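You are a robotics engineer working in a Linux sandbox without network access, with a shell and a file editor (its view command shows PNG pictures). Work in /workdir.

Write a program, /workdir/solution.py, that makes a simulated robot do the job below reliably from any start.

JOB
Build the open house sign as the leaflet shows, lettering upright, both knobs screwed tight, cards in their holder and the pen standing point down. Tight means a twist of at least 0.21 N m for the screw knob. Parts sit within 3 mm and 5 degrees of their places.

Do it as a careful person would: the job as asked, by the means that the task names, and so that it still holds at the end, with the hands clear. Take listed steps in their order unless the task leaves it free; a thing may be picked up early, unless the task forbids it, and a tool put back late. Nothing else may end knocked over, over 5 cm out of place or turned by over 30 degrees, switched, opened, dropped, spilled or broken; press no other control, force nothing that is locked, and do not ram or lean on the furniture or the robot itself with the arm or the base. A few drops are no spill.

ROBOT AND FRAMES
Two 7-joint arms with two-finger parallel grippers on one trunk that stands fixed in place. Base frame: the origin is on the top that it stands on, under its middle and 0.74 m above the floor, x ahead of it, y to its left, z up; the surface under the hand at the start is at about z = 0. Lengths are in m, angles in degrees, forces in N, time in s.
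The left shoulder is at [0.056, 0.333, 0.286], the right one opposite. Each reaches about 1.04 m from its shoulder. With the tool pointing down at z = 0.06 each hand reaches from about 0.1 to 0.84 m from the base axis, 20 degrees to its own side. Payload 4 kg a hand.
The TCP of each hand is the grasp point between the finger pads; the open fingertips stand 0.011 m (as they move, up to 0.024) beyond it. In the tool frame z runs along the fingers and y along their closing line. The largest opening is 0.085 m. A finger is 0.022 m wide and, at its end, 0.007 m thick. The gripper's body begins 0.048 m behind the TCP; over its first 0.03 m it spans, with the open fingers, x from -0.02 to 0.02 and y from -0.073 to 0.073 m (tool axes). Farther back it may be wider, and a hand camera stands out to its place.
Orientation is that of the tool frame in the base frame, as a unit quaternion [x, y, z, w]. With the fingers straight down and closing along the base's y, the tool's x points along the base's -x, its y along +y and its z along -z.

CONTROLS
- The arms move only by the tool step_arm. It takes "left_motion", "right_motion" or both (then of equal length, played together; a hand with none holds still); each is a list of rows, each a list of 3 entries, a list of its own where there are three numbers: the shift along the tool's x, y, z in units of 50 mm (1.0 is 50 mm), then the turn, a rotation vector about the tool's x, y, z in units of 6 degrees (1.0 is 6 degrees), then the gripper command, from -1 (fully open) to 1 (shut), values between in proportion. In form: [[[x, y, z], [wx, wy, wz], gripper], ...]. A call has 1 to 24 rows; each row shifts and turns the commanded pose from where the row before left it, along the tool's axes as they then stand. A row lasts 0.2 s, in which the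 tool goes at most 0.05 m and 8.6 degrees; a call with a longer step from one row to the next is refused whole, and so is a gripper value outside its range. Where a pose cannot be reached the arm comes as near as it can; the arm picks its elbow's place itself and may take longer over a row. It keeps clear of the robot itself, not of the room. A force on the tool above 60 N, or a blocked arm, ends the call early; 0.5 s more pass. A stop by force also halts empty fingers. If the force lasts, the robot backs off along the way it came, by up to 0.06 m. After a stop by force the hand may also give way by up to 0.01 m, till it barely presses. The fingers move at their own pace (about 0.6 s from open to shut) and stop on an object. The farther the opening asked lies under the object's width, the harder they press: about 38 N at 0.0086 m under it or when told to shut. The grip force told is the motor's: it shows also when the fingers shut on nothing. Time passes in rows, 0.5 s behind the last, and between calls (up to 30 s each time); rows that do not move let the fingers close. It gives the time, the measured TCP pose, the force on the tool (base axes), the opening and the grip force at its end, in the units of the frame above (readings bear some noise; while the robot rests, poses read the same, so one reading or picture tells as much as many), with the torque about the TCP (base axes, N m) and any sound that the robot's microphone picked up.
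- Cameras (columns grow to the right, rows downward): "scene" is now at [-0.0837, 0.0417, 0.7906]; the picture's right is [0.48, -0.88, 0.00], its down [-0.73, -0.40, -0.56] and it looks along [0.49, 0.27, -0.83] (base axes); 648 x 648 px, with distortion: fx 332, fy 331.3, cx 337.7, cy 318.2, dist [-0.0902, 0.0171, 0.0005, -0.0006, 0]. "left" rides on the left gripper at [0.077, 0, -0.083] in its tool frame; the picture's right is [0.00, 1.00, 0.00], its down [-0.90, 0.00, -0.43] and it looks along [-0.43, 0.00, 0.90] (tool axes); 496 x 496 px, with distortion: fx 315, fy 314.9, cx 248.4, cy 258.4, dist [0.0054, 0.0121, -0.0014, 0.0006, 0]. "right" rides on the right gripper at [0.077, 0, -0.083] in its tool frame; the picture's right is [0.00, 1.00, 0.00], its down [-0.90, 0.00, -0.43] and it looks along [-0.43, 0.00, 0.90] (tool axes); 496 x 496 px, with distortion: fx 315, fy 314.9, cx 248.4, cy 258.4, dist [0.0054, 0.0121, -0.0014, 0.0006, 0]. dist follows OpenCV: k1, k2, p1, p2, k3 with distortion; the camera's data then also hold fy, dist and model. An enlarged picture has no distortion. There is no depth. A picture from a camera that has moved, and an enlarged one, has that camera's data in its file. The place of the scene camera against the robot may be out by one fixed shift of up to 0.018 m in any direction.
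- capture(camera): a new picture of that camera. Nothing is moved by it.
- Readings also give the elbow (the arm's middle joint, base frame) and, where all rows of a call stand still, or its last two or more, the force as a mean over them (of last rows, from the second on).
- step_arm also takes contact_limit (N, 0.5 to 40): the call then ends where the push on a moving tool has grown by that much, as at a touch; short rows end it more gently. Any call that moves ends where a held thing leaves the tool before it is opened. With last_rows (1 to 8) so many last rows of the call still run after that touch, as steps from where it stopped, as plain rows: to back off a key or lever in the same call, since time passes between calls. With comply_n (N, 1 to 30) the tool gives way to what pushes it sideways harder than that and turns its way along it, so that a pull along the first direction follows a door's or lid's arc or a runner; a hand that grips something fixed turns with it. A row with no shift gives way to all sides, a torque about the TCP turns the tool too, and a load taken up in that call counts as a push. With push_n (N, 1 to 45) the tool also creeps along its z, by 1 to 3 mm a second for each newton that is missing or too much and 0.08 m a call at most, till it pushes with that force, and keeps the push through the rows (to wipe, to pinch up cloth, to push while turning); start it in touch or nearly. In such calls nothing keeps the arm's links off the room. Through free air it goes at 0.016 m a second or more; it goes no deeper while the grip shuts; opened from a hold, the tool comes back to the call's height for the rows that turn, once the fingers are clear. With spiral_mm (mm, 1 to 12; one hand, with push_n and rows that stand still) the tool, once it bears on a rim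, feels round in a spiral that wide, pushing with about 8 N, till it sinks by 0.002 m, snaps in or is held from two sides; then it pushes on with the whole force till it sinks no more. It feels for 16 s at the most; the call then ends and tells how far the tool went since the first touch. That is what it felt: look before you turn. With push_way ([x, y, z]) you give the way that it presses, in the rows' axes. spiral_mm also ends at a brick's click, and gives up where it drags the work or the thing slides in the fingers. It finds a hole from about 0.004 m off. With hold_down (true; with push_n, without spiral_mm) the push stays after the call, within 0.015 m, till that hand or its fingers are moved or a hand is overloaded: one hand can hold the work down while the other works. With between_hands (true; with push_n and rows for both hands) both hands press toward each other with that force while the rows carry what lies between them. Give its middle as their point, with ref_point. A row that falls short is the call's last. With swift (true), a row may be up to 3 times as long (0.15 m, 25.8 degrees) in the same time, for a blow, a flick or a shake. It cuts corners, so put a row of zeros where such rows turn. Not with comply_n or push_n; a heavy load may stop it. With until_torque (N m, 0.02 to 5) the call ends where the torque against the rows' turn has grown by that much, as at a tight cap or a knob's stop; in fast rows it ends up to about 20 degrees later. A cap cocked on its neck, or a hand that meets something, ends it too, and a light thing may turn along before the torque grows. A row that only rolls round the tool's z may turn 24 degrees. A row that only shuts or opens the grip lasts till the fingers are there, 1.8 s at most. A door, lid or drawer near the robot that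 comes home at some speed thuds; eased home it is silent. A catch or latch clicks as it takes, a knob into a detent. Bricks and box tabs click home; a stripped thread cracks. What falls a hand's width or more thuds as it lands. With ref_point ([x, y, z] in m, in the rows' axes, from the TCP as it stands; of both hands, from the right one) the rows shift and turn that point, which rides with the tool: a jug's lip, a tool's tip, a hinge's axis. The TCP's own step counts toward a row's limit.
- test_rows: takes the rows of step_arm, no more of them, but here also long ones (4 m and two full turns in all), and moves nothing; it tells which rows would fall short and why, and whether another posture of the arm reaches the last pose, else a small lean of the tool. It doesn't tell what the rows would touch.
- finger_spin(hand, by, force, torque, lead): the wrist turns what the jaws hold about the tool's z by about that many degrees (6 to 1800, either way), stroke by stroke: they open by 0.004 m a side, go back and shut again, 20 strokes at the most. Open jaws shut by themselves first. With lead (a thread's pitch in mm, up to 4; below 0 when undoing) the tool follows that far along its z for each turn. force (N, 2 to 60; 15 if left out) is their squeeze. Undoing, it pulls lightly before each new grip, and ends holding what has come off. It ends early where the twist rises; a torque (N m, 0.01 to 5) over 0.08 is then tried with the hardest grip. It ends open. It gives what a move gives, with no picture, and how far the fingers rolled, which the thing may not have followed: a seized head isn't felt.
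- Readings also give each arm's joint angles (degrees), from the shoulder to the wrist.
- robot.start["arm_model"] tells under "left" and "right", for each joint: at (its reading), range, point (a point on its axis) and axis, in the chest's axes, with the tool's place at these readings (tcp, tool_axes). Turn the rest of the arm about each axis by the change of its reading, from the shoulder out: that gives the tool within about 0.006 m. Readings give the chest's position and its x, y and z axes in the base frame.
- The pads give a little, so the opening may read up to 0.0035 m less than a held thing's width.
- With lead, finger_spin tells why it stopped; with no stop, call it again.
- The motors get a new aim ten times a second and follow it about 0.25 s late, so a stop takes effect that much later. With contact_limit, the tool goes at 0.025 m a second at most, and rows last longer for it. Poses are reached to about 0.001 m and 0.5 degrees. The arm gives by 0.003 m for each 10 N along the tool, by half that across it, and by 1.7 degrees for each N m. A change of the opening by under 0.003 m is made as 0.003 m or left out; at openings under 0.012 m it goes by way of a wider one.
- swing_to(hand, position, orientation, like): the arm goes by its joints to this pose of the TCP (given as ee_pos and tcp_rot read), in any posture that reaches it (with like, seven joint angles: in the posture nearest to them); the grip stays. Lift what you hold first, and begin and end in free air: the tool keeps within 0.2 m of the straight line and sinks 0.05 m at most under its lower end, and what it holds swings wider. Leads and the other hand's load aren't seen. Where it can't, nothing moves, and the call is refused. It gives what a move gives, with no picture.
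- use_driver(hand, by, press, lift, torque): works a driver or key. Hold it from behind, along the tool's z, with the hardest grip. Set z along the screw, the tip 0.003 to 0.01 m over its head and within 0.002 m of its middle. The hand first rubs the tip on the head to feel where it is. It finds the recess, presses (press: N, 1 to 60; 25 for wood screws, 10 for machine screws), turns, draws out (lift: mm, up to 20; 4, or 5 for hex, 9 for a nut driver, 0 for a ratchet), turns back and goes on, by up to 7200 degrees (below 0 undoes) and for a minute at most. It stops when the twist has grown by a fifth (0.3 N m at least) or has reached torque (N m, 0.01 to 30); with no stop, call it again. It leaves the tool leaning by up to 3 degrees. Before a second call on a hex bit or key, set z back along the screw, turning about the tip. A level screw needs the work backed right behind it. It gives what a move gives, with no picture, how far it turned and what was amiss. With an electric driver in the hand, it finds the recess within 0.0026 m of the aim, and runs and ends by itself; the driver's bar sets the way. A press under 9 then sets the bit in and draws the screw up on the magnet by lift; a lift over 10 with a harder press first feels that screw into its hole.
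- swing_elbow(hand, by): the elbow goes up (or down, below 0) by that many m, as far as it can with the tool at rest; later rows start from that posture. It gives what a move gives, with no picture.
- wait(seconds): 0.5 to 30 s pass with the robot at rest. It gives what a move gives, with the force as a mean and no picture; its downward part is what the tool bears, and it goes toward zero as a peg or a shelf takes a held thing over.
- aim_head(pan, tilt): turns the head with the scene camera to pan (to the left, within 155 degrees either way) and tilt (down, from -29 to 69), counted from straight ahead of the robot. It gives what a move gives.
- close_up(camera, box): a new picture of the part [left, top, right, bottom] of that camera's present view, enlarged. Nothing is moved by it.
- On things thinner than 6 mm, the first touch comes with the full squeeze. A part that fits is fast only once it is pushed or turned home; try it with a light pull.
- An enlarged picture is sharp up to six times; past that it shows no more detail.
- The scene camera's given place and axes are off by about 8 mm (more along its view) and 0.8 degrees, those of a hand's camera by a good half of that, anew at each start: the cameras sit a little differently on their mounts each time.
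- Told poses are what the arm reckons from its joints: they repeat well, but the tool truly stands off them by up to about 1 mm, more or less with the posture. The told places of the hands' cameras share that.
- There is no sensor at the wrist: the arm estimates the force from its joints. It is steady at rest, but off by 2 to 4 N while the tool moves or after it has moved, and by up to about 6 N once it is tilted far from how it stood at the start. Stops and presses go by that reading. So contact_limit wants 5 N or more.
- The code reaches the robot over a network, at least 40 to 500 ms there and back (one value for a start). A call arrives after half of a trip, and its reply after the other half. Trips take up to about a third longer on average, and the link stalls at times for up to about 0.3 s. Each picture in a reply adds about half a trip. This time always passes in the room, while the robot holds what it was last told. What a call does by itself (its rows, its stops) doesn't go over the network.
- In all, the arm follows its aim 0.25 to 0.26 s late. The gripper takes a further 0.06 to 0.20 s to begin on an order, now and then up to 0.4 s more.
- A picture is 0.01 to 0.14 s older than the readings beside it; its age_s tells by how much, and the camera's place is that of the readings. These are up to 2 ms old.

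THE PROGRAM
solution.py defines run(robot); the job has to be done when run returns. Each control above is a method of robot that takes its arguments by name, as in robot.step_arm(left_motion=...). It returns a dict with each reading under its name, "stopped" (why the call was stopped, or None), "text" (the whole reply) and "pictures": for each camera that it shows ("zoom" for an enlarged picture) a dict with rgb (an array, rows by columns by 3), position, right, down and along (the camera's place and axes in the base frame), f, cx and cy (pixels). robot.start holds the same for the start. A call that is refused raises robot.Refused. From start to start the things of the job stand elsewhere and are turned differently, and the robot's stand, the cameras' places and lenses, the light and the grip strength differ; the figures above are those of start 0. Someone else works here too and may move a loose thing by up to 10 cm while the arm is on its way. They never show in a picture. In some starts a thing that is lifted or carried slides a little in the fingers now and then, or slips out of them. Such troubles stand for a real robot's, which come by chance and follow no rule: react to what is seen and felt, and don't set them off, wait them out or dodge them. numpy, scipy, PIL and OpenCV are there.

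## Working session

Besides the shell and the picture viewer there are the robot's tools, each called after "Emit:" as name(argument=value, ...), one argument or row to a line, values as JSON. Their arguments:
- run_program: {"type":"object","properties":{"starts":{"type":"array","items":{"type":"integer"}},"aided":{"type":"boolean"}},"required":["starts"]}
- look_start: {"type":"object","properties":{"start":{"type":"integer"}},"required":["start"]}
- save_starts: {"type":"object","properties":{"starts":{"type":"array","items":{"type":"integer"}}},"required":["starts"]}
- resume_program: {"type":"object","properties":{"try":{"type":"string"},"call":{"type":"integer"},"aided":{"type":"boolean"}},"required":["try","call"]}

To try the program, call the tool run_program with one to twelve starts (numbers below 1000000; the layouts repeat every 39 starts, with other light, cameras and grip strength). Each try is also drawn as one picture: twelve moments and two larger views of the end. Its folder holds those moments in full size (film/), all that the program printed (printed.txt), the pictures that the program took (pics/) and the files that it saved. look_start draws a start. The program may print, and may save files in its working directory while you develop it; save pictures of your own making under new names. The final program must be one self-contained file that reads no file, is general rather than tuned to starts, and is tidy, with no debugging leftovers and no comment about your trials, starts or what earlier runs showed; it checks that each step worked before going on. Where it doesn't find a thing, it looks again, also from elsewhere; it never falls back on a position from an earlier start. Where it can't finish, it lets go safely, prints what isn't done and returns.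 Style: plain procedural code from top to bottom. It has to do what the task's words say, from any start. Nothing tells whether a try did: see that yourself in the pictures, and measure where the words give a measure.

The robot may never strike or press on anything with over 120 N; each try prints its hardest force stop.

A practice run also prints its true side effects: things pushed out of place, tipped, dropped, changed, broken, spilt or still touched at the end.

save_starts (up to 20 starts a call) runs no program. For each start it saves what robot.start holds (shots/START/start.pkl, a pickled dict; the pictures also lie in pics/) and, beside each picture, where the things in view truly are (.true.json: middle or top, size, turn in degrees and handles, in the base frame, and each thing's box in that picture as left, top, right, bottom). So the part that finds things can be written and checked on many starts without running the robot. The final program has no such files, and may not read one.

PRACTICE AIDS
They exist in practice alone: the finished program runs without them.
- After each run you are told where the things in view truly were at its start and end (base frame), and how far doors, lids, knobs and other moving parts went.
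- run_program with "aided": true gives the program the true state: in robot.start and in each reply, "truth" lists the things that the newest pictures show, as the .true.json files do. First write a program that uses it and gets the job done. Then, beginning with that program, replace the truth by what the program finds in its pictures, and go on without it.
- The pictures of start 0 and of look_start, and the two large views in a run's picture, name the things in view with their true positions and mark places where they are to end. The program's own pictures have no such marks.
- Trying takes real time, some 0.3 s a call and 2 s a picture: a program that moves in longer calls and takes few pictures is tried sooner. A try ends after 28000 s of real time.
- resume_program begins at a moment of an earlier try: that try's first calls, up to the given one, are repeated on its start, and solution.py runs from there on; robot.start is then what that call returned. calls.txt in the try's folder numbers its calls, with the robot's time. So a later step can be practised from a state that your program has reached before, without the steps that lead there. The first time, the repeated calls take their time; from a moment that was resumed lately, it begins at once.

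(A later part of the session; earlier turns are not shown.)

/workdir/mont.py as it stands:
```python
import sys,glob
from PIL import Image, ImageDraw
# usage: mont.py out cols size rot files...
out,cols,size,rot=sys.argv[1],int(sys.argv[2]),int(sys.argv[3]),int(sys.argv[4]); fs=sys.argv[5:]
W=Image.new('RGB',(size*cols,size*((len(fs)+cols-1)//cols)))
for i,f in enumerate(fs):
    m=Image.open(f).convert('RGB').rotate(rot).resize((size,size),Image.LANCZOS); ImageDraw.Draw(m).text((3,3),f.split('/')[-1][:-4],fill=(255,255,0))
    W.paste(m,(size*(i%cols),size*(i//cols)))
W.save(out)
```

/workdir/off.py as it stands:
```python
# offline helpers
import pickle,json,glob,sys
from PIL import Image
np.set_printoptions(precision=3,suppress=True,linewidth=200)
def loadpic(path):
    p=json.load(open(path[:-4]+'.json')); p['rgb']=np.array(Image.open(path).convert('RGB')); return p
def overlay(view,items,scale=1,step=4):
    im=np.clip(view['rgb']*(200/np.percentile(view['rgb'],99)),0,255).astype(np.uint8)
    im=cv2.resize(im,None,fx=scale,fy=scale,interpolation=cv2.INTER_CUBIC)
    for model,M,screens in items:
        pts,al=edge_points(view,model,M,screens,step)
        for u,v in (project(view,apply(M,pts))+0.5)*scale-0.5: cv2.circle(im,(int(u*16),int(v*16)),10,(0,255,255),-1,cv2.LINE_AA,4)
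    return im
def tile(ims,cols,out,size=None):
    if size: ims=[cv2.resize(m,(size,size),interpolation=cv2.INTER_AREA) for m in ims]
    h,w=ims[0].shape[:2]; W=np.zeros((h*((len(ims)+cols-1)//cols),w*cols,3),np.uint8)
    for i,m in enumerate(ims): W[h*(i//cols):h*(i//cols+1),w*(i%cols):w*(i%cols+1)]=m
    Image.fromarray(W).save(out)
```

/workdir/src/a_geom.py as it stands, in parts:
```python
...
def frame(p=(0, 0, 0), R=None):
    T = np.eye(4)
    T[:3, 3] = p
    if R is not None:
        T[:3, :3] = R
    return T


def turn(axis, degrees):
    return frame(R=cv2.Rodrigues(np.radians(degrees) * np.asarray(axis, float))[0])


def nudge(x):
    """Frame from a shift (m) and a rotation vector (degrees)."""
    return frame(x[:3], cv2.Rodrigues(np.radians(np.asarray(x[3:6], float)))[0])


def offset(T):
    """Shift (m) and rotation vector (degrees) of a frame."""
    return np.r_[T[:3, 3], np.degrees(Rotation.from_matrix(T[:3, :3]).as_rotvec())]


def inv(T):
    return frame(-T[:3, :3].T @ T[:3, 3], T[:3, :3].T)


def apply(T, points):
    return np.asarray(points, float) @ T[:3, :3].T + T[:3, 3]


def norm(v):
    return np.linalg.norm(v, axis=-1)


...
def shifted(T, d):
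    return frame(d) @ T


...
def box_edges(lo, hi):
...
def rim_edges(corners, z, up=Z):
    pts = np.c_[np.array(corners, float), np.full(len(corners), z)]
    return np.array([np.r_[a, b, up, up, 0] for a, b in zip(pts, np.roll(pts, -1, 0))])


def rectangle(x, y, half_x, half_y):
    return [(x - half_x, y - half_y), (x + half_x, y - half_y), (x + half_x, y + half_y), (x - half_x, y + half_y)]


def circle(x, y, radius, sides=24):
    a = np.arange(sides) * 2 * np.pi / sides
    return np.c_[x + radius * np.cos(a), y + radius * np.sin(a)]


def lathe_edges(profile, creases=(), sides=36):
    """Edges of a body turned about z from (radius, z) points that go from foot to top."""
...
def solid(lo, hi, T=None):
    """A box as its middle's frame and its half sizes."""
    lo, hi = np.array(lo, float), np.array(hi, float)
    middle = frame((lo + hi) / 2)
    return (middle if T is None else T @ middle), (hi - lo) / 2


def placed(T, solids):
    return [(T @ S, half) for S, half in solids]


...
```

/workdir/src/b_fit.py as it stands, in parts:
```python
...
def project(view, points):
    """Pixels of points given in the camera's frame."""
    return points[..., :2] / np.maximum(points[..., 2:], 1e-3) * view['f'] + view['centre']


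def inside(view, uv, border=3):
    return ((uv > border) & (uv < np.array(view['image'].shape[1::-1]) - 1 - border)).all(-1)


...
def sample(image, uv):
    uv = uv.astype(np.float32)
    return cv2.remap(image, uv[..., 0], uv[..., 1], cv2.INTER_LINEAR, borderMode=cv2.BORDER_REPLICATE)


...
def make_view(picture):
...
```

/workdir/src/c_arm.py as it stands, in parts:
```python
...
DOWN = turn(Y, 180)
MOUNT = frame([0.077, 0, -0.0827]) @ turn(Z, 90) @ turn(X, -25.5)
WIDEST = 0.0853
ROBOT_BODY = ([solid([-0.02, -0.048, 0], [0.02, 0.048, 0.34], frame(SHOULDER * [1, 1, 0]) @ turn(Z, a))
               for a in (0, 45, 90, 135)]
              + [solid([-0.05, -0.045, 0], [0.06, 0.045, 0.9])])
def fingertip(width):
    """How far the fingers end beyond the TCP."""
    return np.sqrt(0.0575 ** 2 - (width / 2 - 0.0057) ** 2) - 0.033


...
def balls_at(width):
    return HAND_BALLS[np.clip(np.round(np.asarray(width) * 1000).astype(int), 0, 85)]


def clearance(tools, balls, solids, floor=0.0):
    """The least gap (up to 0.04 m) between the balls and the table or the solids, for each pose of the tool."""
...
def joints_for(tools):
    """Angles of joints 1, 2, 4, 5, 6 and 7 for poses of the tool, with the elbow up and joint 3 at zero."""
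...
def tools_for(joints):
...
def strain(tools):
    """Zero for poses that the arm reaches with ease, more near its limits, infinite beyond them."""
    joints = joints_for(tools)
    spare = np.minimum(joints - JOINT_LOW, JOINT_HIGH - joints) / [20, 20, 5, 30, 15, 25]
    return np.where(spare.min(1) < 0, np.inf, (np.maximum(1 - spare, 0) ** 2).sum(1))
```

View /workdir/a.png

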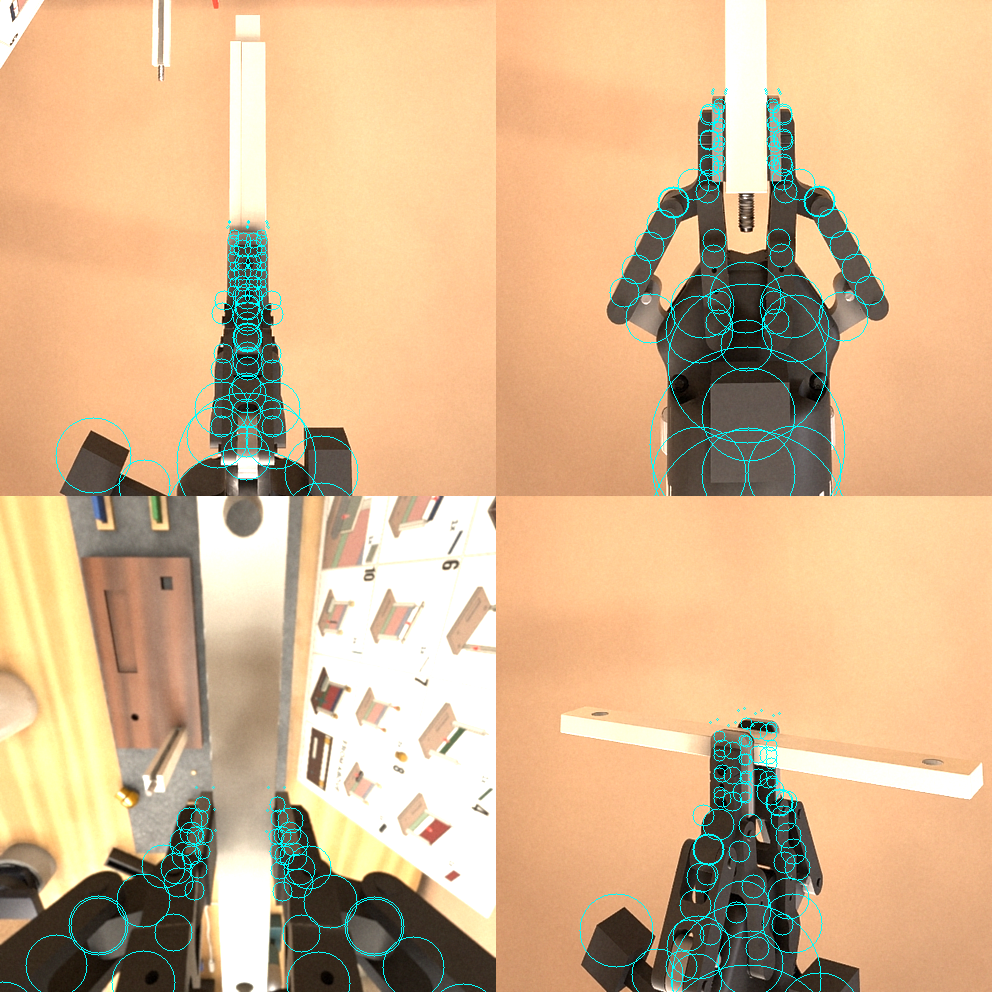

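```bash
cd /workdir && cat > src/d_parts.py <<'E'

# ---------------------------------------------------------------- the parts of the kit
# Each part's frame has z up and y along the sign, as the part stands in the finished sign.

MAT_TOP = 0.008
POST_Y, POST_X, POST_HEIGHT = 0.098, 0.035, 0.147
RECESS, PEN_HOLE = (-0.03, 0.04, -0.006), (-0.03, -0.075, -0.026)
KNOB_SHAPE = [(0.011, 0), (0.011, 0.0124), (0.015, 0.016), (0.015, 0.028), (0.0103, 0.0347), (0.005, 0.0373)]
PEN_SHAPE = [(0.001, 0), (0.0055, 0.016), (0.0055, 0.118), (0.0038, 0.128)]
UPRIGHT = [np.eye(4)]
HALF_TURNS = [np.eye(4), turn(Z, 180)]
ALL_ROUND = [turn(Z, a) for a in range(0, 360, 15)]
ON_FACE, ON_END = [turn(Y, 90)], [turn(X, 90)]


def grid(*axes):
    return np.stack(np.meshgrid(*axes, indexing='ij'), -1).reshape(-1, len(axes))


def steps(first, last, step):
    return np.linspace(first, last, int(np.ceil((last - first) / step - 1e-6)) + 1)


def skin(solids, spacing):
    """Points on the edges and faces of solids."""
    points = []
    for S, half in solids:
        inner = grid(*(steps(-h, h, spacing) for h in half))
        points.append(apply(S, inner[(np.abs(inner) > half - 1e-9).sum(1) >= 2]))
    return np.vstack(points)


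def ways_to_grip(lo, hi, axis, points, leans, enough):
    """Tool poses that close across one axis of the box lo..hi, each with the share of its due pad area."""
    lo, hi, across = np.array(lo), np.array(hi), np.eye(3)[axis]
    way = -Z if axis < 2 else X
    square = frame(R=np.c_[np.cross(across, way), across, way])
    poses = np.array([frame(p + across * ((lo + hi) / 2 - p)) @ turn(across, a) @ square @ flip
                      for p in points for a in leans for flip in HALF_TURNS])
    width = hi[axis] - lo[axis]
    pad = grid(steps(-0.01, 0.01, 0.002), [0], fingertip(width) - steps(0.001, 0.037, 0.002))
    spots = pad @ poses[:, :3, :3].transpose(0, 2, 1) + poses[:, None, :3, 3]
    hold = ((spots > lo) & (spots < hi)).all(2).sum(1) * 4e-6 / enough
    return poses[hold > 0.6], np.full((hold > 0.6).sum(), width), hold[hold > 0.6]


def make_kind(colour, hull, edges=None, cores=None, twins=UPRIGHT, rests=UPRIGHT, rack=(), grips=(), outline=None):
    """hull: boxes that hold the part, the main one first; cores: boxes within it; rests: how it may lie."""
    hull = [solid(*box) for box in hull]
    kind = dict(colour=colour, hull=hull, twins=twins, rests=rests, rack=[solid(*box) for box in rack],
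                outline=solid(*outline) if outline else hull[0], middle=hull[0][0][:3, 3], skin=skin(hull, 0.016),
                cores=hull if cores is None else [solid(*box) for box in cores],
                edges=np.vstack(edges or [box_edges(S[:3, 3] - half, S[:3, 3] + half) for S, half in hull]))
    if grips:
        poses, widths, holds = (np.concatenate(each) for each in zip(*(ways_to_grip(*grip) for grip in grips)))
        fits = clearance(poses, balls_at(widths + 0.007), hull, -1) > 0.002
        poses, widths, holds = poses[fits], widths[fits], holds[fits]
        sights = (kind['skin'] - (poses @ MOUNT)[:, None, :3, 3]) @ (poses @ MOUNT)[:, :3, :3]
        unseen = (sights[..., 1] < -0.77 * sights[..., 2]).any(1)
        aside = norm((poses[:, :3, 3] + 0.006 * poses[:, :3, 2] - kind['middle'])[:, :2])
        kind.update(grasps=poses, widths=widths,
                    costs=8 * np.maximum(1 - holds, 0) ** 2 + 1.5 * unseen + (aside / 0.035) ** 2)
    return kind


def base_kind():
    body = [-0.065, -0.125, -0.026], [0.065, 0.125, 0]
    holes = [rectangle(POST_X, y, 0.0073, 0.0073) for y in (-POST_Y, POST_Y)] + [circle(*PEN_HOLE[:2], 0.006)]
    return make_kind('walnut', [body], [box_edges(*body)] + [rim_edges(hole, 0) for hole in holes]
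                     + [rim_edges(rectangle(*RECESS[:2], 0.014, 0.051), 0)])


def post_kind():
    body = [-0.01, -0.01, 0], [0.01, 0.01, POST_HEIGHT]
    tenon = [-0.007, -0.007, -0.017], [0.007, 0.007, 0]
    stud = [-0.004, -0.004, POST_HEIGHT], [0.004, 0.004, POST_HEIGHT + 0.02]
    edges = [box_edges(*body), box_edges([-0.007, -0.007, -0.015], tenon[1]),
             lathe_edges([(0.004, POST_HEIGHT), (0.004, POST_HEIGHT + 0.019)], sides=16),
             [np.r_[x, 0.01, 0, x, 0.01, POST_HEIGHT - 0.01, Y, Y, 0] for x in (-0.0036, 0.0036)]]
    points = grid([0], [0], [0.13, 0.115, 0.1, 0.085])
    return make_kind('white', [body, tenon, stud], edges, [body], rests=UPRIGHT + ON_FACE + ON_END,
                     rack=[([-0.014, -0.014, -0.018], [0.014, 0.014, 0])],
                     grips=[(*body, axis, points, range(-90, 91, 15), 5e-4) for axis in (0, 1)])


def panel_kind(colour, height, sunk):
    body = [-0.003, -0.093, 0], [0.003, 0.093, height]
    points = grid([0], steps(-0.024, 0.024, 0.006), height + steps(-0.006, 0.015, 0.003))
    return make_kind(colour, [body], rests=UPRIGHT + ON_FACE, rack=[([-0.011, -0.1, 0], [0.011, 0.1, sunk])],
                     grips=[(*body, 0, points, range(-30, 31, 3), 4e-4)])


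def rail_kind():
    body = [-0.011, -0.118, 0], [0.011, 0.118, 0.01]
    holes = [rim_edges(circle(0, y, 0.0049), 0.01) for y in (-POST_Y, POST_Y)]
    points = grid([0], steps(-0.024, 0.024, 0.006), steps(0.006, 0.018, 0.003))
    return make_kind('white', [body], [box_edges(*body)] + holes, twins=HALF_TURNS,
                     rack=[([-0.021, y - 0.006, -0.012], [0.021, y + 0.006, 0]) for y in (-0.059, 0.059)],
                     grips=[(*body, 0, points, range(-30, 31, 6), 2.2e-4)])


def knob_kind():
    band = [-0.015, -0.002, 0.016], [0.015, 0.002, 0.028]
    points = grid([0], steps(-0.012, 0.012, 0.003), 0.022 + steps(-0.012, 0.012, 0.003))
    return make_kind('brass', [([-0.015, -0.015, 0], [0.015, 0.015, 0.0373])], [lathe_edges(KNOB_SHAPE)],
                     [([-0.0075, -0.0075, 0], [0.0075, 0.0075, 0.034]), ([-0.01, -0.01, 0.016], [0.01, 0.01, 0.028])],
                     ALL_ROUND, UPRIGHT + ON_END, outline=([-0.011, -0.011, 0.004], [0.011, 0.011, 0.034]),
                     grips=[(*band, 0, points, steps(-105, 105, 7.5), 4.5e-5)])


def block_grips(body):
    height = body[1][2]
    return [(*body, 0, grid([0], steps(-0.048, 0.048, 0.008), steps(height - 0.021, height + 0.009, 0.005)),
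             steps(-75, 0, 7.5), 3.5e-4),
            (*body, 2, grid(steps(-0.015, 0.015, 0.005), steps(-0.048, 0.048, 0.008), [0]), range(0, 180, 15), 2e-4)]


def holder_kind():
    body = [-0.013, -0.05, 0], [0.013, 0.05, 0.028]
    return make_kind('black', [body], [box_edges(*body), rim_edges(rectangle(0, 0, 0.0085, 0.046), 0.028)],
                     twins=HALF_TURNS, rests=UPRIGHT + ON_FACE + ON_END, grips=block_grips(body))


def cards_kind():
    body = [-0.007, -0.0445, 0], [0.007, 0.0445, 0.051]
    stripe = [np.r_[side * 0.007, -0.0445, 0.047, side * 0.007, 0.0445, 0.047, side * X, side * X, 0]
              for side in (-1, 1)]
    return make_kind('white', [body], [box_edges(*body), stripe], twins=HALF_TURNS,
                     rests=UPRIGHT + ON_FACE + ON_END, grips=block_grips(body))


def pen_kind():
    barrel = [-0.0055, -0.002, 0.03], [0.0055, 0.002, 0.118]
    return make_kind('teal', [([-0.0055, -0.0055, 0], [0.0055, 0.0055, 0.128])], [lathe_edges(PEN_SHAPE, sides=24)],
                     [([-0.0038, -0.0038, 0.016], [0.0038, 0.0038, 0.118])], ALL_ROUND, UPRIGHT + ON_END,
                     rack=[([-0.012, -0.012, 0], [0.012, 0.012, 0.022])],
                     outline=([-0.0045, -0.0045, 0.02], [0.0045, 0.0045, 0.126]),
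                     grips=[(*barrel, 0, grid([0], steps(-0.012, 0.012, 0.006), [0.08, 0.095, 0.11]),
                             steps(-90, 90, 7.5), 1e-4)])


KINDS = {
    'mat': make_kind('grey', [([-0.14, -0.36, 0], [0.14, 0.36, MAT_TOP])]),
    'leaflet': make_kind('white', [([-0.001, -0.21, 0], [0.001, 0.21, 0.31])], rests=[turn(Y, 32)]),
    'card rack': make_kind('wood', [([-0.0138, -0.051, 0], [0.0138, 0.051, 0.0115])]),
    'base': base_kind(), 'post': post_kind(), 'green strip': panel_kind('green', 0.03, 0.013),
    'red panel': panel_kind('red', 0.086, 0.03), 'blue strip': panel_kind('blue', 0.03, 0.013),
    'rail': rail_kind(), 'knob': knob_kind(), 'holder': holder_kind(), 'cards': cards_kind(), 'pen': pen_kind(),
}
E
cat > src/e_move.py <<'E'

# ---------------------------------------------------------------- moving the left arm

hand = {}    # robot, readings, aim (the commanded pose), opening, eye (the camera in the tool's frame), load
things = {}  # by name: kind, pose and, for a part that has been placed, its place


class Trouble(Exception):
    """A step did not work."""


def tool_pose(side='left'):
    readings = hand['readings']
    return frame(readings[side + '_ee_pos'], Rotation.from_quat(readings[side + '_tcp_rot']).as_matrix())


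def rows_along(start, path, grip, pace=0.04):
    rows = []
    for goal in path:
        shift, spin = goal[:3, 3] - start[:3, 3], offset(inv(start) @ goal)[3:]
        count = int(max(1, np.ceil(norm(shift) / pace), np.ceil(norm(spin) / 7.5)))
        for i in range(count):
            axes = (start @ nudge(np.r_[0, 0, 0, spin * i / count]))[:3, :3]
            rows.append([(axes.T @ shift / count / 0.05).tolist(), (spin / count / 6).tolist(), grip])
        start = goal
    return rows


def grip_command():
    return float(np.clip(1 - 2 * hand['opening'] / WIDEST, -1, 1))


def follow(path, pace=0.04, **options):
    """Takes the tool through the poses. Gives why it was stopped, or None."""
    rows = rows_along(hand['aim'], path, grip_command(), pace)
    for i in range(0, len(rows), 24):
        hand['readings'] = hand['robot'].step_arm(left_motion=rows[i:i + 24], **options)
        stopped = hand['readings']['stopped']
        if stopped:
            settle()
            hand['aim'] = tool_pose()
            return stopped
    hand['aim'] = path[-1]
    return None


def move(path, **options):
    """Like follow, where the whole way has to be free."""
    stopped = follow(path, **options)
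    if stopped:
        raise Trouble('the arm was stopped: ' + stopped)
    miss = offset(inv(path[-1]) @ tool_pose())
    if norm(miss[:3]) > 0.006 or norm(miss[3:]) > 2:
        raise Trouble('the arm fell short of its aim')


def settle():
    hand['readings'] = hand['robot'].wait(seconds=0.5)


def set_opening(width):
    """Opens or shuts the fingers, and gives the opening that they reach."""
    hand['opening'] = min(width, WIDEST)
    follow([hand['aim']])
    return hand['readings']['left_grip_width']


def obstacles(*leave_out):
    """The solids that the hand has to keep clear of."""
    solids = list(ROBOT_BODY)
    for name, thing in things.items():
        solids += thing.get('fixtures', [])
        if name not in leave_out and thing['pose'] is not None:
            solids += placed(thing['pose'], thing['kind']['hull'])
    return solids


def carried_balls():
    balls = balls_at(hand['readings']['left_grip_width'])
    if not hand['load']:
        return balls
    name, within = hand['load']
    points = apply(within, things[name]['kind']['skin'])
    return np.vstack([balls, np.c_[points, np.full(len(points), 0.001)]])


def raised(T, z):
    return shifted(T, Z * max(z - T[2, 3], 0))


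def route(goal):
    """The lowest clear way to a pose: straight up, across by the joints, straight down."""
    start, balls = hand['aim'], carried_balls()
    solids = obstacles(hand['load'] and hand['load'][0])
    best, best_gap = None, 0.003
    for z in np.arange(min(start[2, 3], goal[2, 3]), 0.56, 0.015):
        ends = np.array([raised(start, z), raised(goal, z)])
        joints = joints_for(ends)
        count = 2 + int(max(np.abs(joints[1] - joints[0]).max() / 2, norm(ends[1, :3, 3] - ends[0, :3, 3]) / 0.01))
        across = tools_for(np.linspace(*joints, count))
        gap = clearance(across, balls, solids).min()
        if gap > best_gap and np.allclose(across[[0, -1]], ends, atol=1e-4) and (joints[:, 4] < 116).all():
            best, best_gap = [ends[0], *across[3:-2:3], ends[1]], gap
        if best_gap > 0.02:
            break
    if best is None:
        raise Trouble('there is no clear way for the arm')
    return best


def square_elbow():
    """Brings the elbow back over the arm's line, which keeps the wrist's joints where they were planned."""
    j1, j2, j4, j5, j6, j7 = joints_for(hand['aim'][None])[0].tolist()
    now = hand['readings']['left_joint angles']
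    if abs(now[2]) > 12 or abs(now[6] - j7) > 15:
        try:
            hand['readings'] = hand['robot'].swing_to(
                hand='left', position=hand['aim'][:3, 3].tolist(), like=[j1, j2, 0, j4, j5, j6, j7],
                orientation=Rotation.from_matrix(hand['aim'][:3, :3]).as_quat().tolist())
        except hand['robot'].Refused:
            pass


def travel(goal):
    path = route(goal)
    if path[0][2, 3] > hand['aim'][2, 3] + 0.002:
        move(path[:1])
    move(path[1:])
    square_elbow()
    if goal[2, 3] < hand['aim'][2, 3] - 0.0001:
        move([goal], pace=0.03)


def park_right_arm():
    """Lifts the right hand, then takes it off to its own side."""
    start = tool_pose('right')
    high = raised(start, 0.38)
    rows = rows_along(start, [high, frame([0.35, -0.3, high[2, 3]], high[:3, :3])], -1)
    for i in range(0, len(rows), 24):
        hand['readings'] = hand['robot'].step_arm(right_motion=rows[i:i + 24])
E
cat > devsurvey.py <<'E'

import pickle
OUT=open('log.txt','w')
np.set_printoptions(precision=2,suppress=True,linewidth=200)
def say(*a): print(*a,file=OUT,flush=True)
def camera_at(position, yaw, lean=0):
    return frame(position) @ turn(Z, yaw) @ turn(Y, lean) @ DOWN @ turn(Z, 90) @ inv(MOUNT)
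def run(robot):
    hand.update(robot=robot,readings=robot.start,opening=WIDEST,load=None); hand['aim']=tool_pose()
    park_right_arm()
    move([raised(hand['aim'],0.42)])
    L=[]
    for p,yaw in [((0.33,0.66,0.55),-90),((0.42,0.36,0.55),180),((0.30,0.06,0.55),90)]:
        T=camera_at(p,yaw); say(joints_for(T[None]),strain(T[None]))
        travel(T); settle(); say(hand['readings']['t'],hand['readings']['left_joint angles'],offset(inv(T)@tool_pose())*[1e3,1e3,1e3,1,1,1])
        r=robot.close_up(camera='left',box=[0,0,496,496]); L.append(dict(pic=r['pictures']['zoom'],truth=r.get('truth'),width=hand['readings']['left_grip_width']))
    pickle.dump(L,open('log.pkl','wb'))
    try:
        say(robot.test_rows(left_motion=[[[0,0,4],[0,0,0],-1],[[0,0,20],[0,0,0],-1]]))
    except Exception as e: say('ERR',e)
E
cat > t1.py <<'E'
import time; t=time.time()
for f in ['src/a_geom.py','src/b_fit.py','src/c_arm.py','src/d_parts.py','src/e_move.py','off.py']: exec(open(f).read())
print(time.time()-t)
for k,v in KINDS.items(): print(k,len(v['skin']),len(v.get('grasps',[])))
def camera_at(position, yaw, lean=0):
    return frame(position) @ turn(Z, yaw) @ turn(Y, lean) @ DOWN @ turn(Z, 90) @ inv(MOUNT)
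for p,yaw in [((0.33,0.66,0.55),-90),((0.42,0.36,0.55),180),((0.30,0.06,0.55),90)]:
    T=camera_at(p,yaw); print(T[:3,3],joints_for(T[None]),strain(T[None]))
E
python t1.py
```

```text
0.8521583080291748
mat 252 0
leaflet 188 0
card rack 36 0
base 104 0
post 76 184
green strip 56 2574
red panel 72 2574
blue strip 56 2574
rail 68 990
knob 24 3613
holder 40 3297
cards 40 3224
pen 36 626
[0.33  0.626 0.442] [[-26.623   0.055  87.254  22.91   81.354 -64.589]] [0.]
[0.386 0.36  0.442] [[ -1.601 -16.434 100.6    -0.732  70.344   1.691]] [0.]
[0.3   0.094 0.442] [[ 28.605  -7.348  94.026 -22.488  81.172  62.495]] [0.]
```

```bash
cd /workdir && cat > build.sh <<'E'
#!/bin/sh
# usage: build.sh [devfile]  -> solution.py
cat src/[a-z]_*.py $1 > solution.py
E
chmod +x build.sh && ./build.sh devsurvey.py
```

```text
(no output)
```

Emit:
run_program(
  starts=[39,40],
  aided=true,
)

```text
start 39: the program ran to its end; ended at 22 s after 12 calls; force stops 0; side effects: none; picture: runs/008_start39/film.png
truly, at the start (base frame, m): grooved post middle [0.405, 0.69, 0.101], turned -90.0 degrees; grooved post middle [0.405, 0.6, 0.101], turned 90.0 degrees; green sign strip middle [0.275, 0.645, 0.023], turned -90.0 degrees; red sign panel middle [0.34, 0.645, 0.051], turned -90.0 degrees; blue sign strip middle [0.21, 0.645, 0.023], turned -90.0 degrees; cap rail middle [0.38, 0.39, 0.025], turned -90.0 degrees; card holder middle [0.152, 0.119, 0.02], turned 154.0 degrees; business card pack middle [0.378, 0.061, 0.034], turned -50.0 degrees; guest pen middle [0.375, 0.155, 0.072], turned -90.0 degrees; screw knob middle [0.292, 0.249, 0.023], turned 74.0 degrees; screw knob middle [0.382, 0.207, 0.023], turned 139.0 degrees; studio microphone middle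 [0.4, -0.188, 0.069], turned -90.0 degrees; white lead middle [0.312, -0.203, 0.003]; blue lead middle [0.246, -0.203, 0.003]; red lead middle [0.18, -0.203, 0.003]; desk camera middle [0.4, -0.313, 0.051], turned -90.0 degrees
truly, at the end (base frame, m): grooved post middle [0.405, 0.69, 0.101], turned -90.0 degrees; grooved post middle [0.405, 0.6, 0.101], turned 90.0 degrees; green sign strip middle [0.275, 0.645, 0.023], turned -90.0 degrees; red sign panel middle [0.34, 0.645, 0.051], turned -90.0 degrees; blue sign strip middle [0.21, 0.645, 0.023], turned -90.0 degrees; cap rail middle [0.38, 0.39, 0.025], turned -90.0 degrees; card holder middle [0.152, 0.119, 0.02], turned 154.0 degrees; business card pack middle [0.378, 0.061, 0.034], turned -50.0 degrees; guest pen middle [0.375, 0.155, 0.072], turned -90.0 degrees; screw knob middle [0.292, 0.249, 0.023], turned 74.0 degrees; screw knob middle [0.382, 0.207, 0.023], turned 139.0 degrees; desk camera middle [0.4, -0.313, 0.051], turned -90.0 degrees; studio microphone middle [0.4, -0.188, 0.069], turned -90.0 degrees; white plug middle [0.329, -0.322, 0.006], turned -180.0 degrees; white plug middle [0.295, -0.322, 0.006], turned 180.0 degrees; blue plug middle [0.263, -0.322, 0.006], turned 180.0 degrees

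start 40: the program ran to its end; ended at 22 s after 12 calls; force stops 0; side effects: none; picture: runs/008_start40/film.png
truly, at the start (base frame, m): grooved post middle [0.455, 0.74, 0.101], turned -90.0 degrees; grooved post middle [0.455, 0.65, 0.101], turned 90.0 degrees; green sign strip middle [0.325, 0.695, 0.023], turned -90.0 degrees; red sign panel middle [0.39, 0.695, 0.051], turned -90.0 degrees; blue sign strip middle [0.26, 0.695, 0.023], turned -90.0 degrees; cap rail middle [0.43, 0.44, 0.025], turned -90.0 degrees; card holder middle [0.207, 0.175, 0.021], turned -19.0 degrees; business card pack middle [0.384, 0.081, 0.034], turned 83.0 degrees; guest pen middle [0.425, 0.205, 0.072], turned -90.0 degrees; screw knob middle [0.152, 0.335, 0.015], turned -147.0 degrees; screw knob middle [0.532, 0.254, 0.019], turned -3.0 degrees; sign parts board middle [0.355, 0.44, 0.017], turned -90.0 degrees; sign base middle [0.295, 0.44, 0.021], turned -90.0 degrees; studio microphone middle [0.45, -0.138, 0.069], turned -90.0 degrees; sign leaflet middle [0.654, 0.427, 0.133], turned -91.0 degrees; white lead middle [0.362, -0.153, 0.003]
truly, at the end (base frame, m): grooved post middle [0.455, 0.74, 0.101], turned -90.0 degrees; grooved post middle [0.455, 0.65, 0.101], turned 90.0 degrees; green sign strip middle [0.325, 0.695, 0.023], turned -90.0 degrees; red sign panel middle [0.39, 0.695, 0.051], turned -90.0 degrees; blue sign strip middle [0.26, 0.695, 0.023], turned -90.0 degrees; cap rail middle [0.43, 0.44, 0.025], turned -90.0 degrees; card holder middle [0.207, 0.175, 0.021], turned -19.0 degrees; business card pack middle [0.384, 0.081, 0.034], turned 83.0 degrees; guest pen middle [0.425, 0.205, 0.072], turned -90.0 degrees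; screw knob middle [0.152, 0.335, 0.015], turned -147.0 degrees; screw knob middle [0.532, 0.254, 0.019], turned -3.0 degrees; desk camera middle [0.45, -0.263, 0.051], turned -90.0 degrees; white plug middle [0.345, -0.272, 0.006], turned 180.0 degrees; white plug middle [0.379, -0.272, 0.006], turned -180.0 degrees; blue plug middle [0.313, -0.272, 0.006], turned 180.0 degrees; blue plug middle [0.279, -0.272, 0.006], turned 180.0 degrees
```

```bash
cd /workdir && cut -c1-900 runs/008_start39/log.txt; cat runs/008_start39/calls.txt; python mont.py a.png 3 400 0 runs/008_start39/pics/*zoom.png runs/008_start40/pics/*zoom.png; ls -la runs/008_start39 runs/008_start40
```

```text
[[-26.62   0.05  87.25  22.91  81.35 -64.59]] [0.]
9.5 [-27.4, 0.0, 3.9, 87.2, 22.0, 79.6, -60.4] [-0.33 -0.1  -0.48  0.05 -0.   -0.24]
[[ -1.6  -16.43 100.6   -0.73  70.34   1.69]] [0.]
15.7 [-9.0, -16.1, 0.0, 100.2, -3.9, 70.8, 9.6] [ 0.57 -0.5  -0.05  0.09 -0.09  0.14]
[[ 28.61  -7.35  94.03 -22.49  81.17  62.5 ]] [0.]
21.5 [17.3, -7.0, -4.5, 93.5, -24.4, 84.2, 68.7] [-0.16 -0.4  -1.29 -0.3  -0.   -0.15]
{'stopped': None, 'text': 'left hand would fall short: row 2 (row 2: joint 2 at its end (1 is at the shoulder); short by 0.215 m and 0.0 degrees; no clear posture reaches the last pose from here)', 'left hand would fall short': 'row 2 (row 2: joint 2 at its end (1 is at the shoulder); short by 0.215 m and 0.0 degrees; no clear posture reaches the last pose from here)', 'truth': [{'name': 'grooved post', 'centre': [0.405, 0.69, 0.101], 'size': [0.02, 0.02, 0.184], 'yaw': -90.0, 'tilt': 0, 'foot_top_z': [0.009, 0.193]}, {'name': 'grooved post', 'centre': [0.405, 0.6, 0.101], 'size': [0.02, 0.02, 0.184], 'yaw': 90.0, 'tilt': 0, 'foot_top_z': [0.009, 0.193]}, {'name': 'green sign strip', 'centre':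 [0.275, 0.645, 0.023], 'size': [0.186, 0.006, 0.03], 'yaw': -90.0, 'tilt': 0, 'foot_top_z': [0.008, 0.038]}, {'name': 'red sign panel', 'centre': [0.34, 0.645, 0.051], 'size': [0.186, 0.006, 0.086]
1 3.5 s step_arm
2 4.7 s step_arm
3 8.5 s step_arm
4 9.5 s wait
5 9.6 s close_up
6 14.6 s step_arm
7 15.7 s wait
8 15.8 s close_up
9 20.4 s step_arm
10 21.5 s wait
11 21.5 s close_up
12 21.6 s test_rows
runs/008_start39:
total 3116
drwxr-xr-x  4 agent agent    4096 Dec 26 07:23 .
drwxr-xr-x 12 agent agent    4096 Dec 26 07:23 ..
-rw-r--r--  1 agent agent     203 Jan  1  1970 calls.txt
drwxr-xr-x  2 agent agent    4096 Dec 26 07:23 film
-rw-r--r--  1 agent agent  906786 Jan  1  1970 film.png
-rw-r--r--  1 agent agent 2221902 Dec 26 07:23 log.pkl
-rw-r--r--  1 agent agent    3092 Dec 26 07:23 log.txt
drwxr-xr-x  2 agent agent    4096 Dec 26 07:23 pics
-rw-r--r--  1 agent agent       0 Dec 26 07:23 printed.txt
-rw-r--r--  1 agent agent   29513 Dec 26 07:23 solution.py

runs/008_start40:
total 3044
drwxr-xr-x  4 agent agent    4096 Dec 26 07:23 .
drwxr-xr-x 12 agent agent    4096 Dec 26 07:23 ..
-rw-r--r--  1 agent agent     203 Jan  1  1970 calls.txt
drwxr-xr-x  2 agent agent    4096 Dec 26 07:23 film
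-rw-r--r--  1 agent agent  832725 Jan  1  1970 film.png
-rw-r--r--  1 agent agent 2221878 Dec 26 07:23 log.pkl
-rw-r--r--  1 agent agent    3094 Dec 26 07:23 log.txt
drwxr-xr-x  2 agent agent    4096 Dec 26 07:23 pics
-rw-r--r--  1 agent agent       0 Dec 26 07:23 printed.txt
-rw-r--r--  1 agent agent   29513 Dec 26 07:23 solution.py
```

View /workdir/a.png

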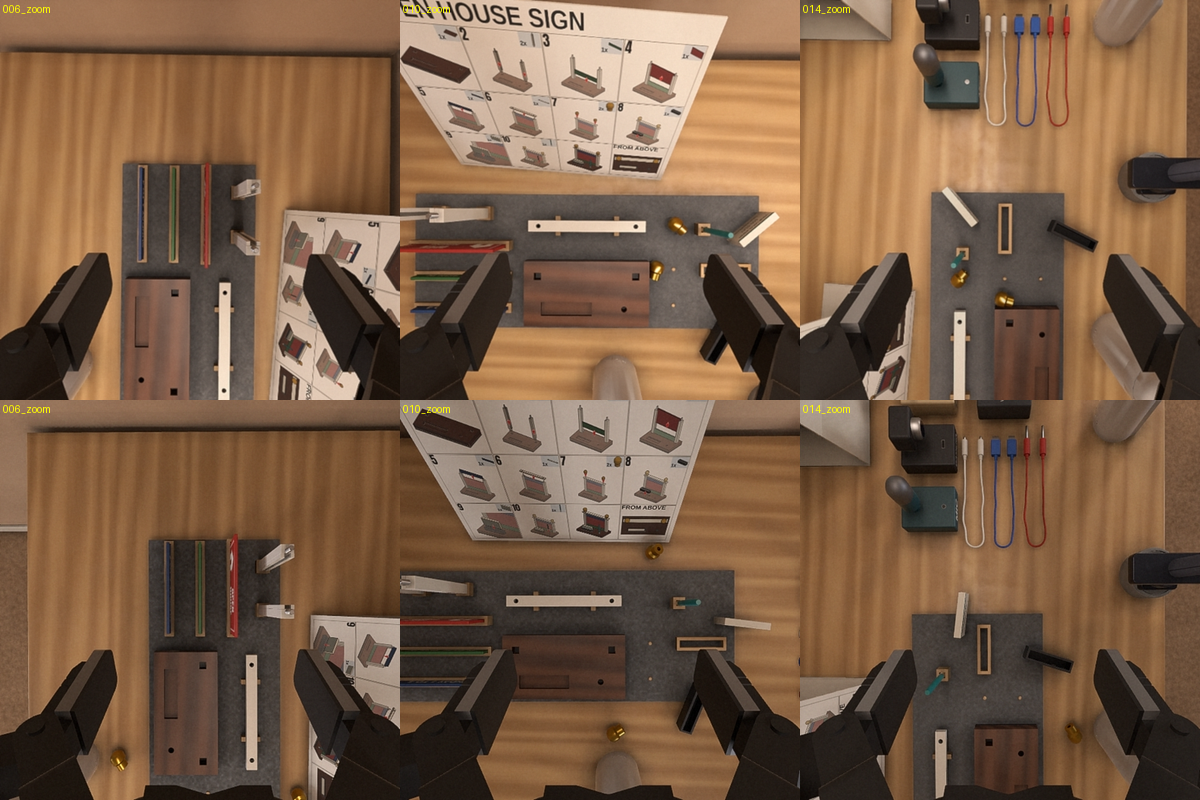

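```bash
cd /workdir && cat > t2.py <<'E'
for f in ['src/a_geom.py','src/b_fit.py','src/c_arm.py','src/d_parts.py','src/e_move.py','off.py']: exec(open(f).read())
import collections
S=collections.defaultdict(list)
def feat(rgb):
    l=np.log(cv2.GaussianBlur(rgb,(0,0),0.8)+8); return np.dstack([l[...,0]-l[...,1],l[...,2]-l[...,1],l.mean(2)])
for n in range(39):
    st=pickle.load(open(f'shots/{n}/start.pkl','rb'))
    for cam in ('left','right'):
        th=json.load(open(f'shots/{n}/pics/000_{cam}.true.json'))['things']
        pen=[t for t in json.load(open(f'shots/{n}/pics/000_scene.true.json'))['things']+th if t['name']=='guest pen']
        if not pen: pen=[t for t in json.load(open(f'shots/{n}/pics/000_right.true.json'))['things'] if t['name']=='guest pen']
        B=np.array(pen[0]['centre'])*[1,1,0]-[.13,-.235,0]
        v=make_view(st['pictures'][cam]); F=feat(v['rgb']); C=inv(v['told'])
        def at(P):
            uv=project(v,apply(C,P)); ok=inside(v,uv,10)&(uv[:,1]<300)
            return sample(F,uv[ok][None])[0] if ok.sum() else np.zeros((0,3))
        m=at(grid(steps(-.06,.18,.01),steps(-.34,.34,.01),[.008])+B)
        if len(m)<100: continue
        ref=np.median(m,0); S['ref'].append(ref[None]); 
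        S['wood'].append(at(grid(steps(-.16,-.10,.01),steps(-.3,.3,.01),[0])+B)-ref)
        S['wood'].append(at(grid(steps(0,.2,.01),steps(-.48,-.42,.01),[0])+B)-ref)
        S['walnut'].append(at(grid(steps(-.05,.05,.01),steps(-.11,.11,.01),[.034])+B)-ref)
        S['grey'].append(at(grid(steps(.08,.10,.01),steps(-.12,.12,.01),[.008])+B)-ref)
        S['grey'].append(at(grid(steps(-.06,0,.01),steps(-.34,-.15,.01),[.008])+B)-ref)
        for t in th:
            c=np.array(t.get('centre',[0,0,0])); nm=t['name']
            if 'size' not in t or nm in('sign parts board','sign base'): continue
            h=np.array(t['size'])/2*0.6
            if 'knob' in nm: h[:]=0.007
            if 'leaflet' in nm: h=np.array([.15,.001,.001])
            if t['tilt']>20 and 'knob' not in nm: continue
            P=apply(frame(c)@turn(Z,t['yaw']),np.random.uniform(-1,1,(60,3))*h)
            if 'strip' in nm or 'panel' in nm or 'post' in nm or 'pen' in nm: P=P[P[:,2]>c[2]]
            S[nm].append(at(P)-ref)
for k,v in S.items():
    a=np.vstack(v)
    if len(a): print('%-20s'%k,len(a),*[np.percentile(a[:,i],[10,30,50,70,90]).round(2) for i in range(3)])
E
python t2.py
```

```text
ref                  78 [0.06 0.07 0.12 0.14 0.18] [-0.16 -0.13 -0.1  -0.08 -0.06] [4.02 4.12 4.24 4.4  4.52]
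wood                 9136 [0.02 0.16 0.18 0.2  0.22] [-0.31 -0.29 -0.27 -0.23 -0.16] [0.44 0.5  0.56 0.62 0.7 ]
walnut               6224 [0.07 0.14 0.17 0.2  0.26] [-0.14 -0.09 -0.07 -0.05 -0.02] [-0.15  0.02  0.1   0.16  0.25]
grey                 6520 [-0.03 -0.01 -0.01  0.    0.01] [-0.01 -0.    0.01  0.02  0.03] [-0.17 -0.04  0.    0.04  0.1 ]
grooved post         1133 [-0.04 -0.02 -0.01  0.    0.03] [-0.03  0.    0.02  0.04  0.06] [0.47 0.62 0.72 0.83 0.94]
green sign strip     1135 [-0.56 -0.44 -0.37 -0.24  0.09] [-0.4  -0.34 -0.3  -0.26 -0.2 ] [-0.42 -0.22 -0.12 -0.02  0.15]
red sign panel       606 [0.15 0.45 0.71 0.88 1.02] [-0.08 -0.04 -0.01  0.01  0.04] [-0.3  -0.13  0.03  0.2   0.48]
blue sign strip      1051 [-0.34 -0.24 -0.18 -0.03  0.11] [-0.12  0.14  0.34  0.41  0.5 ] [-0.36 -0.16  0.    0.14  0.29]
cap rail             1511 [-0.02 -0.01 -0.    0.01  0.03] [-0.05 -0.03 -0.02 -0.01 -0.01] [0.82 0.89 0.94 1.   1.06]
card holder          828 [0.   0.01 0.02 0.03 0.04] [-0.03 -0.01 -0.    0.    0.02] [-1.07 -0.68 -0.55 -0.43 -0.26]
business card pack   2135 [-0.07 -0.01  0.02  0.03  0.05] [-0.09 -0.07 -0.06 -0.03  0.01] [0.35 0.61 0.75 0.81 0.88]
guest pen            1136 [-1.02 -0.9  -0.72 -0.41 -0.07] [-0.03  0.    0.02  0.04  0.07] [-0.27 -0.17 -0.1  -0.03  0.06]
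screw knob           3078 [0.13 0.23 0.28 0.31 0.36] [-1.32 -1.2  -1.08 -0.93 -0.63] [-0.52 -0.32 -0.12  0.15  0.61]
studio microphone    1424 [-0.38 -0.27 -0.24 -0.2   0.17] [-0.23  0.03  0.05  0.05  0.09] [-0.74 -0.39 -0.2  -0.12 -0.04]
desk camera          38 [0.01 0.02 0.03 0.04 0.07] [-0.06 -0.03 -0.01  0.    0.01] [-1.25 -0.87 -0.62 -0.46 -0.4 ]
```

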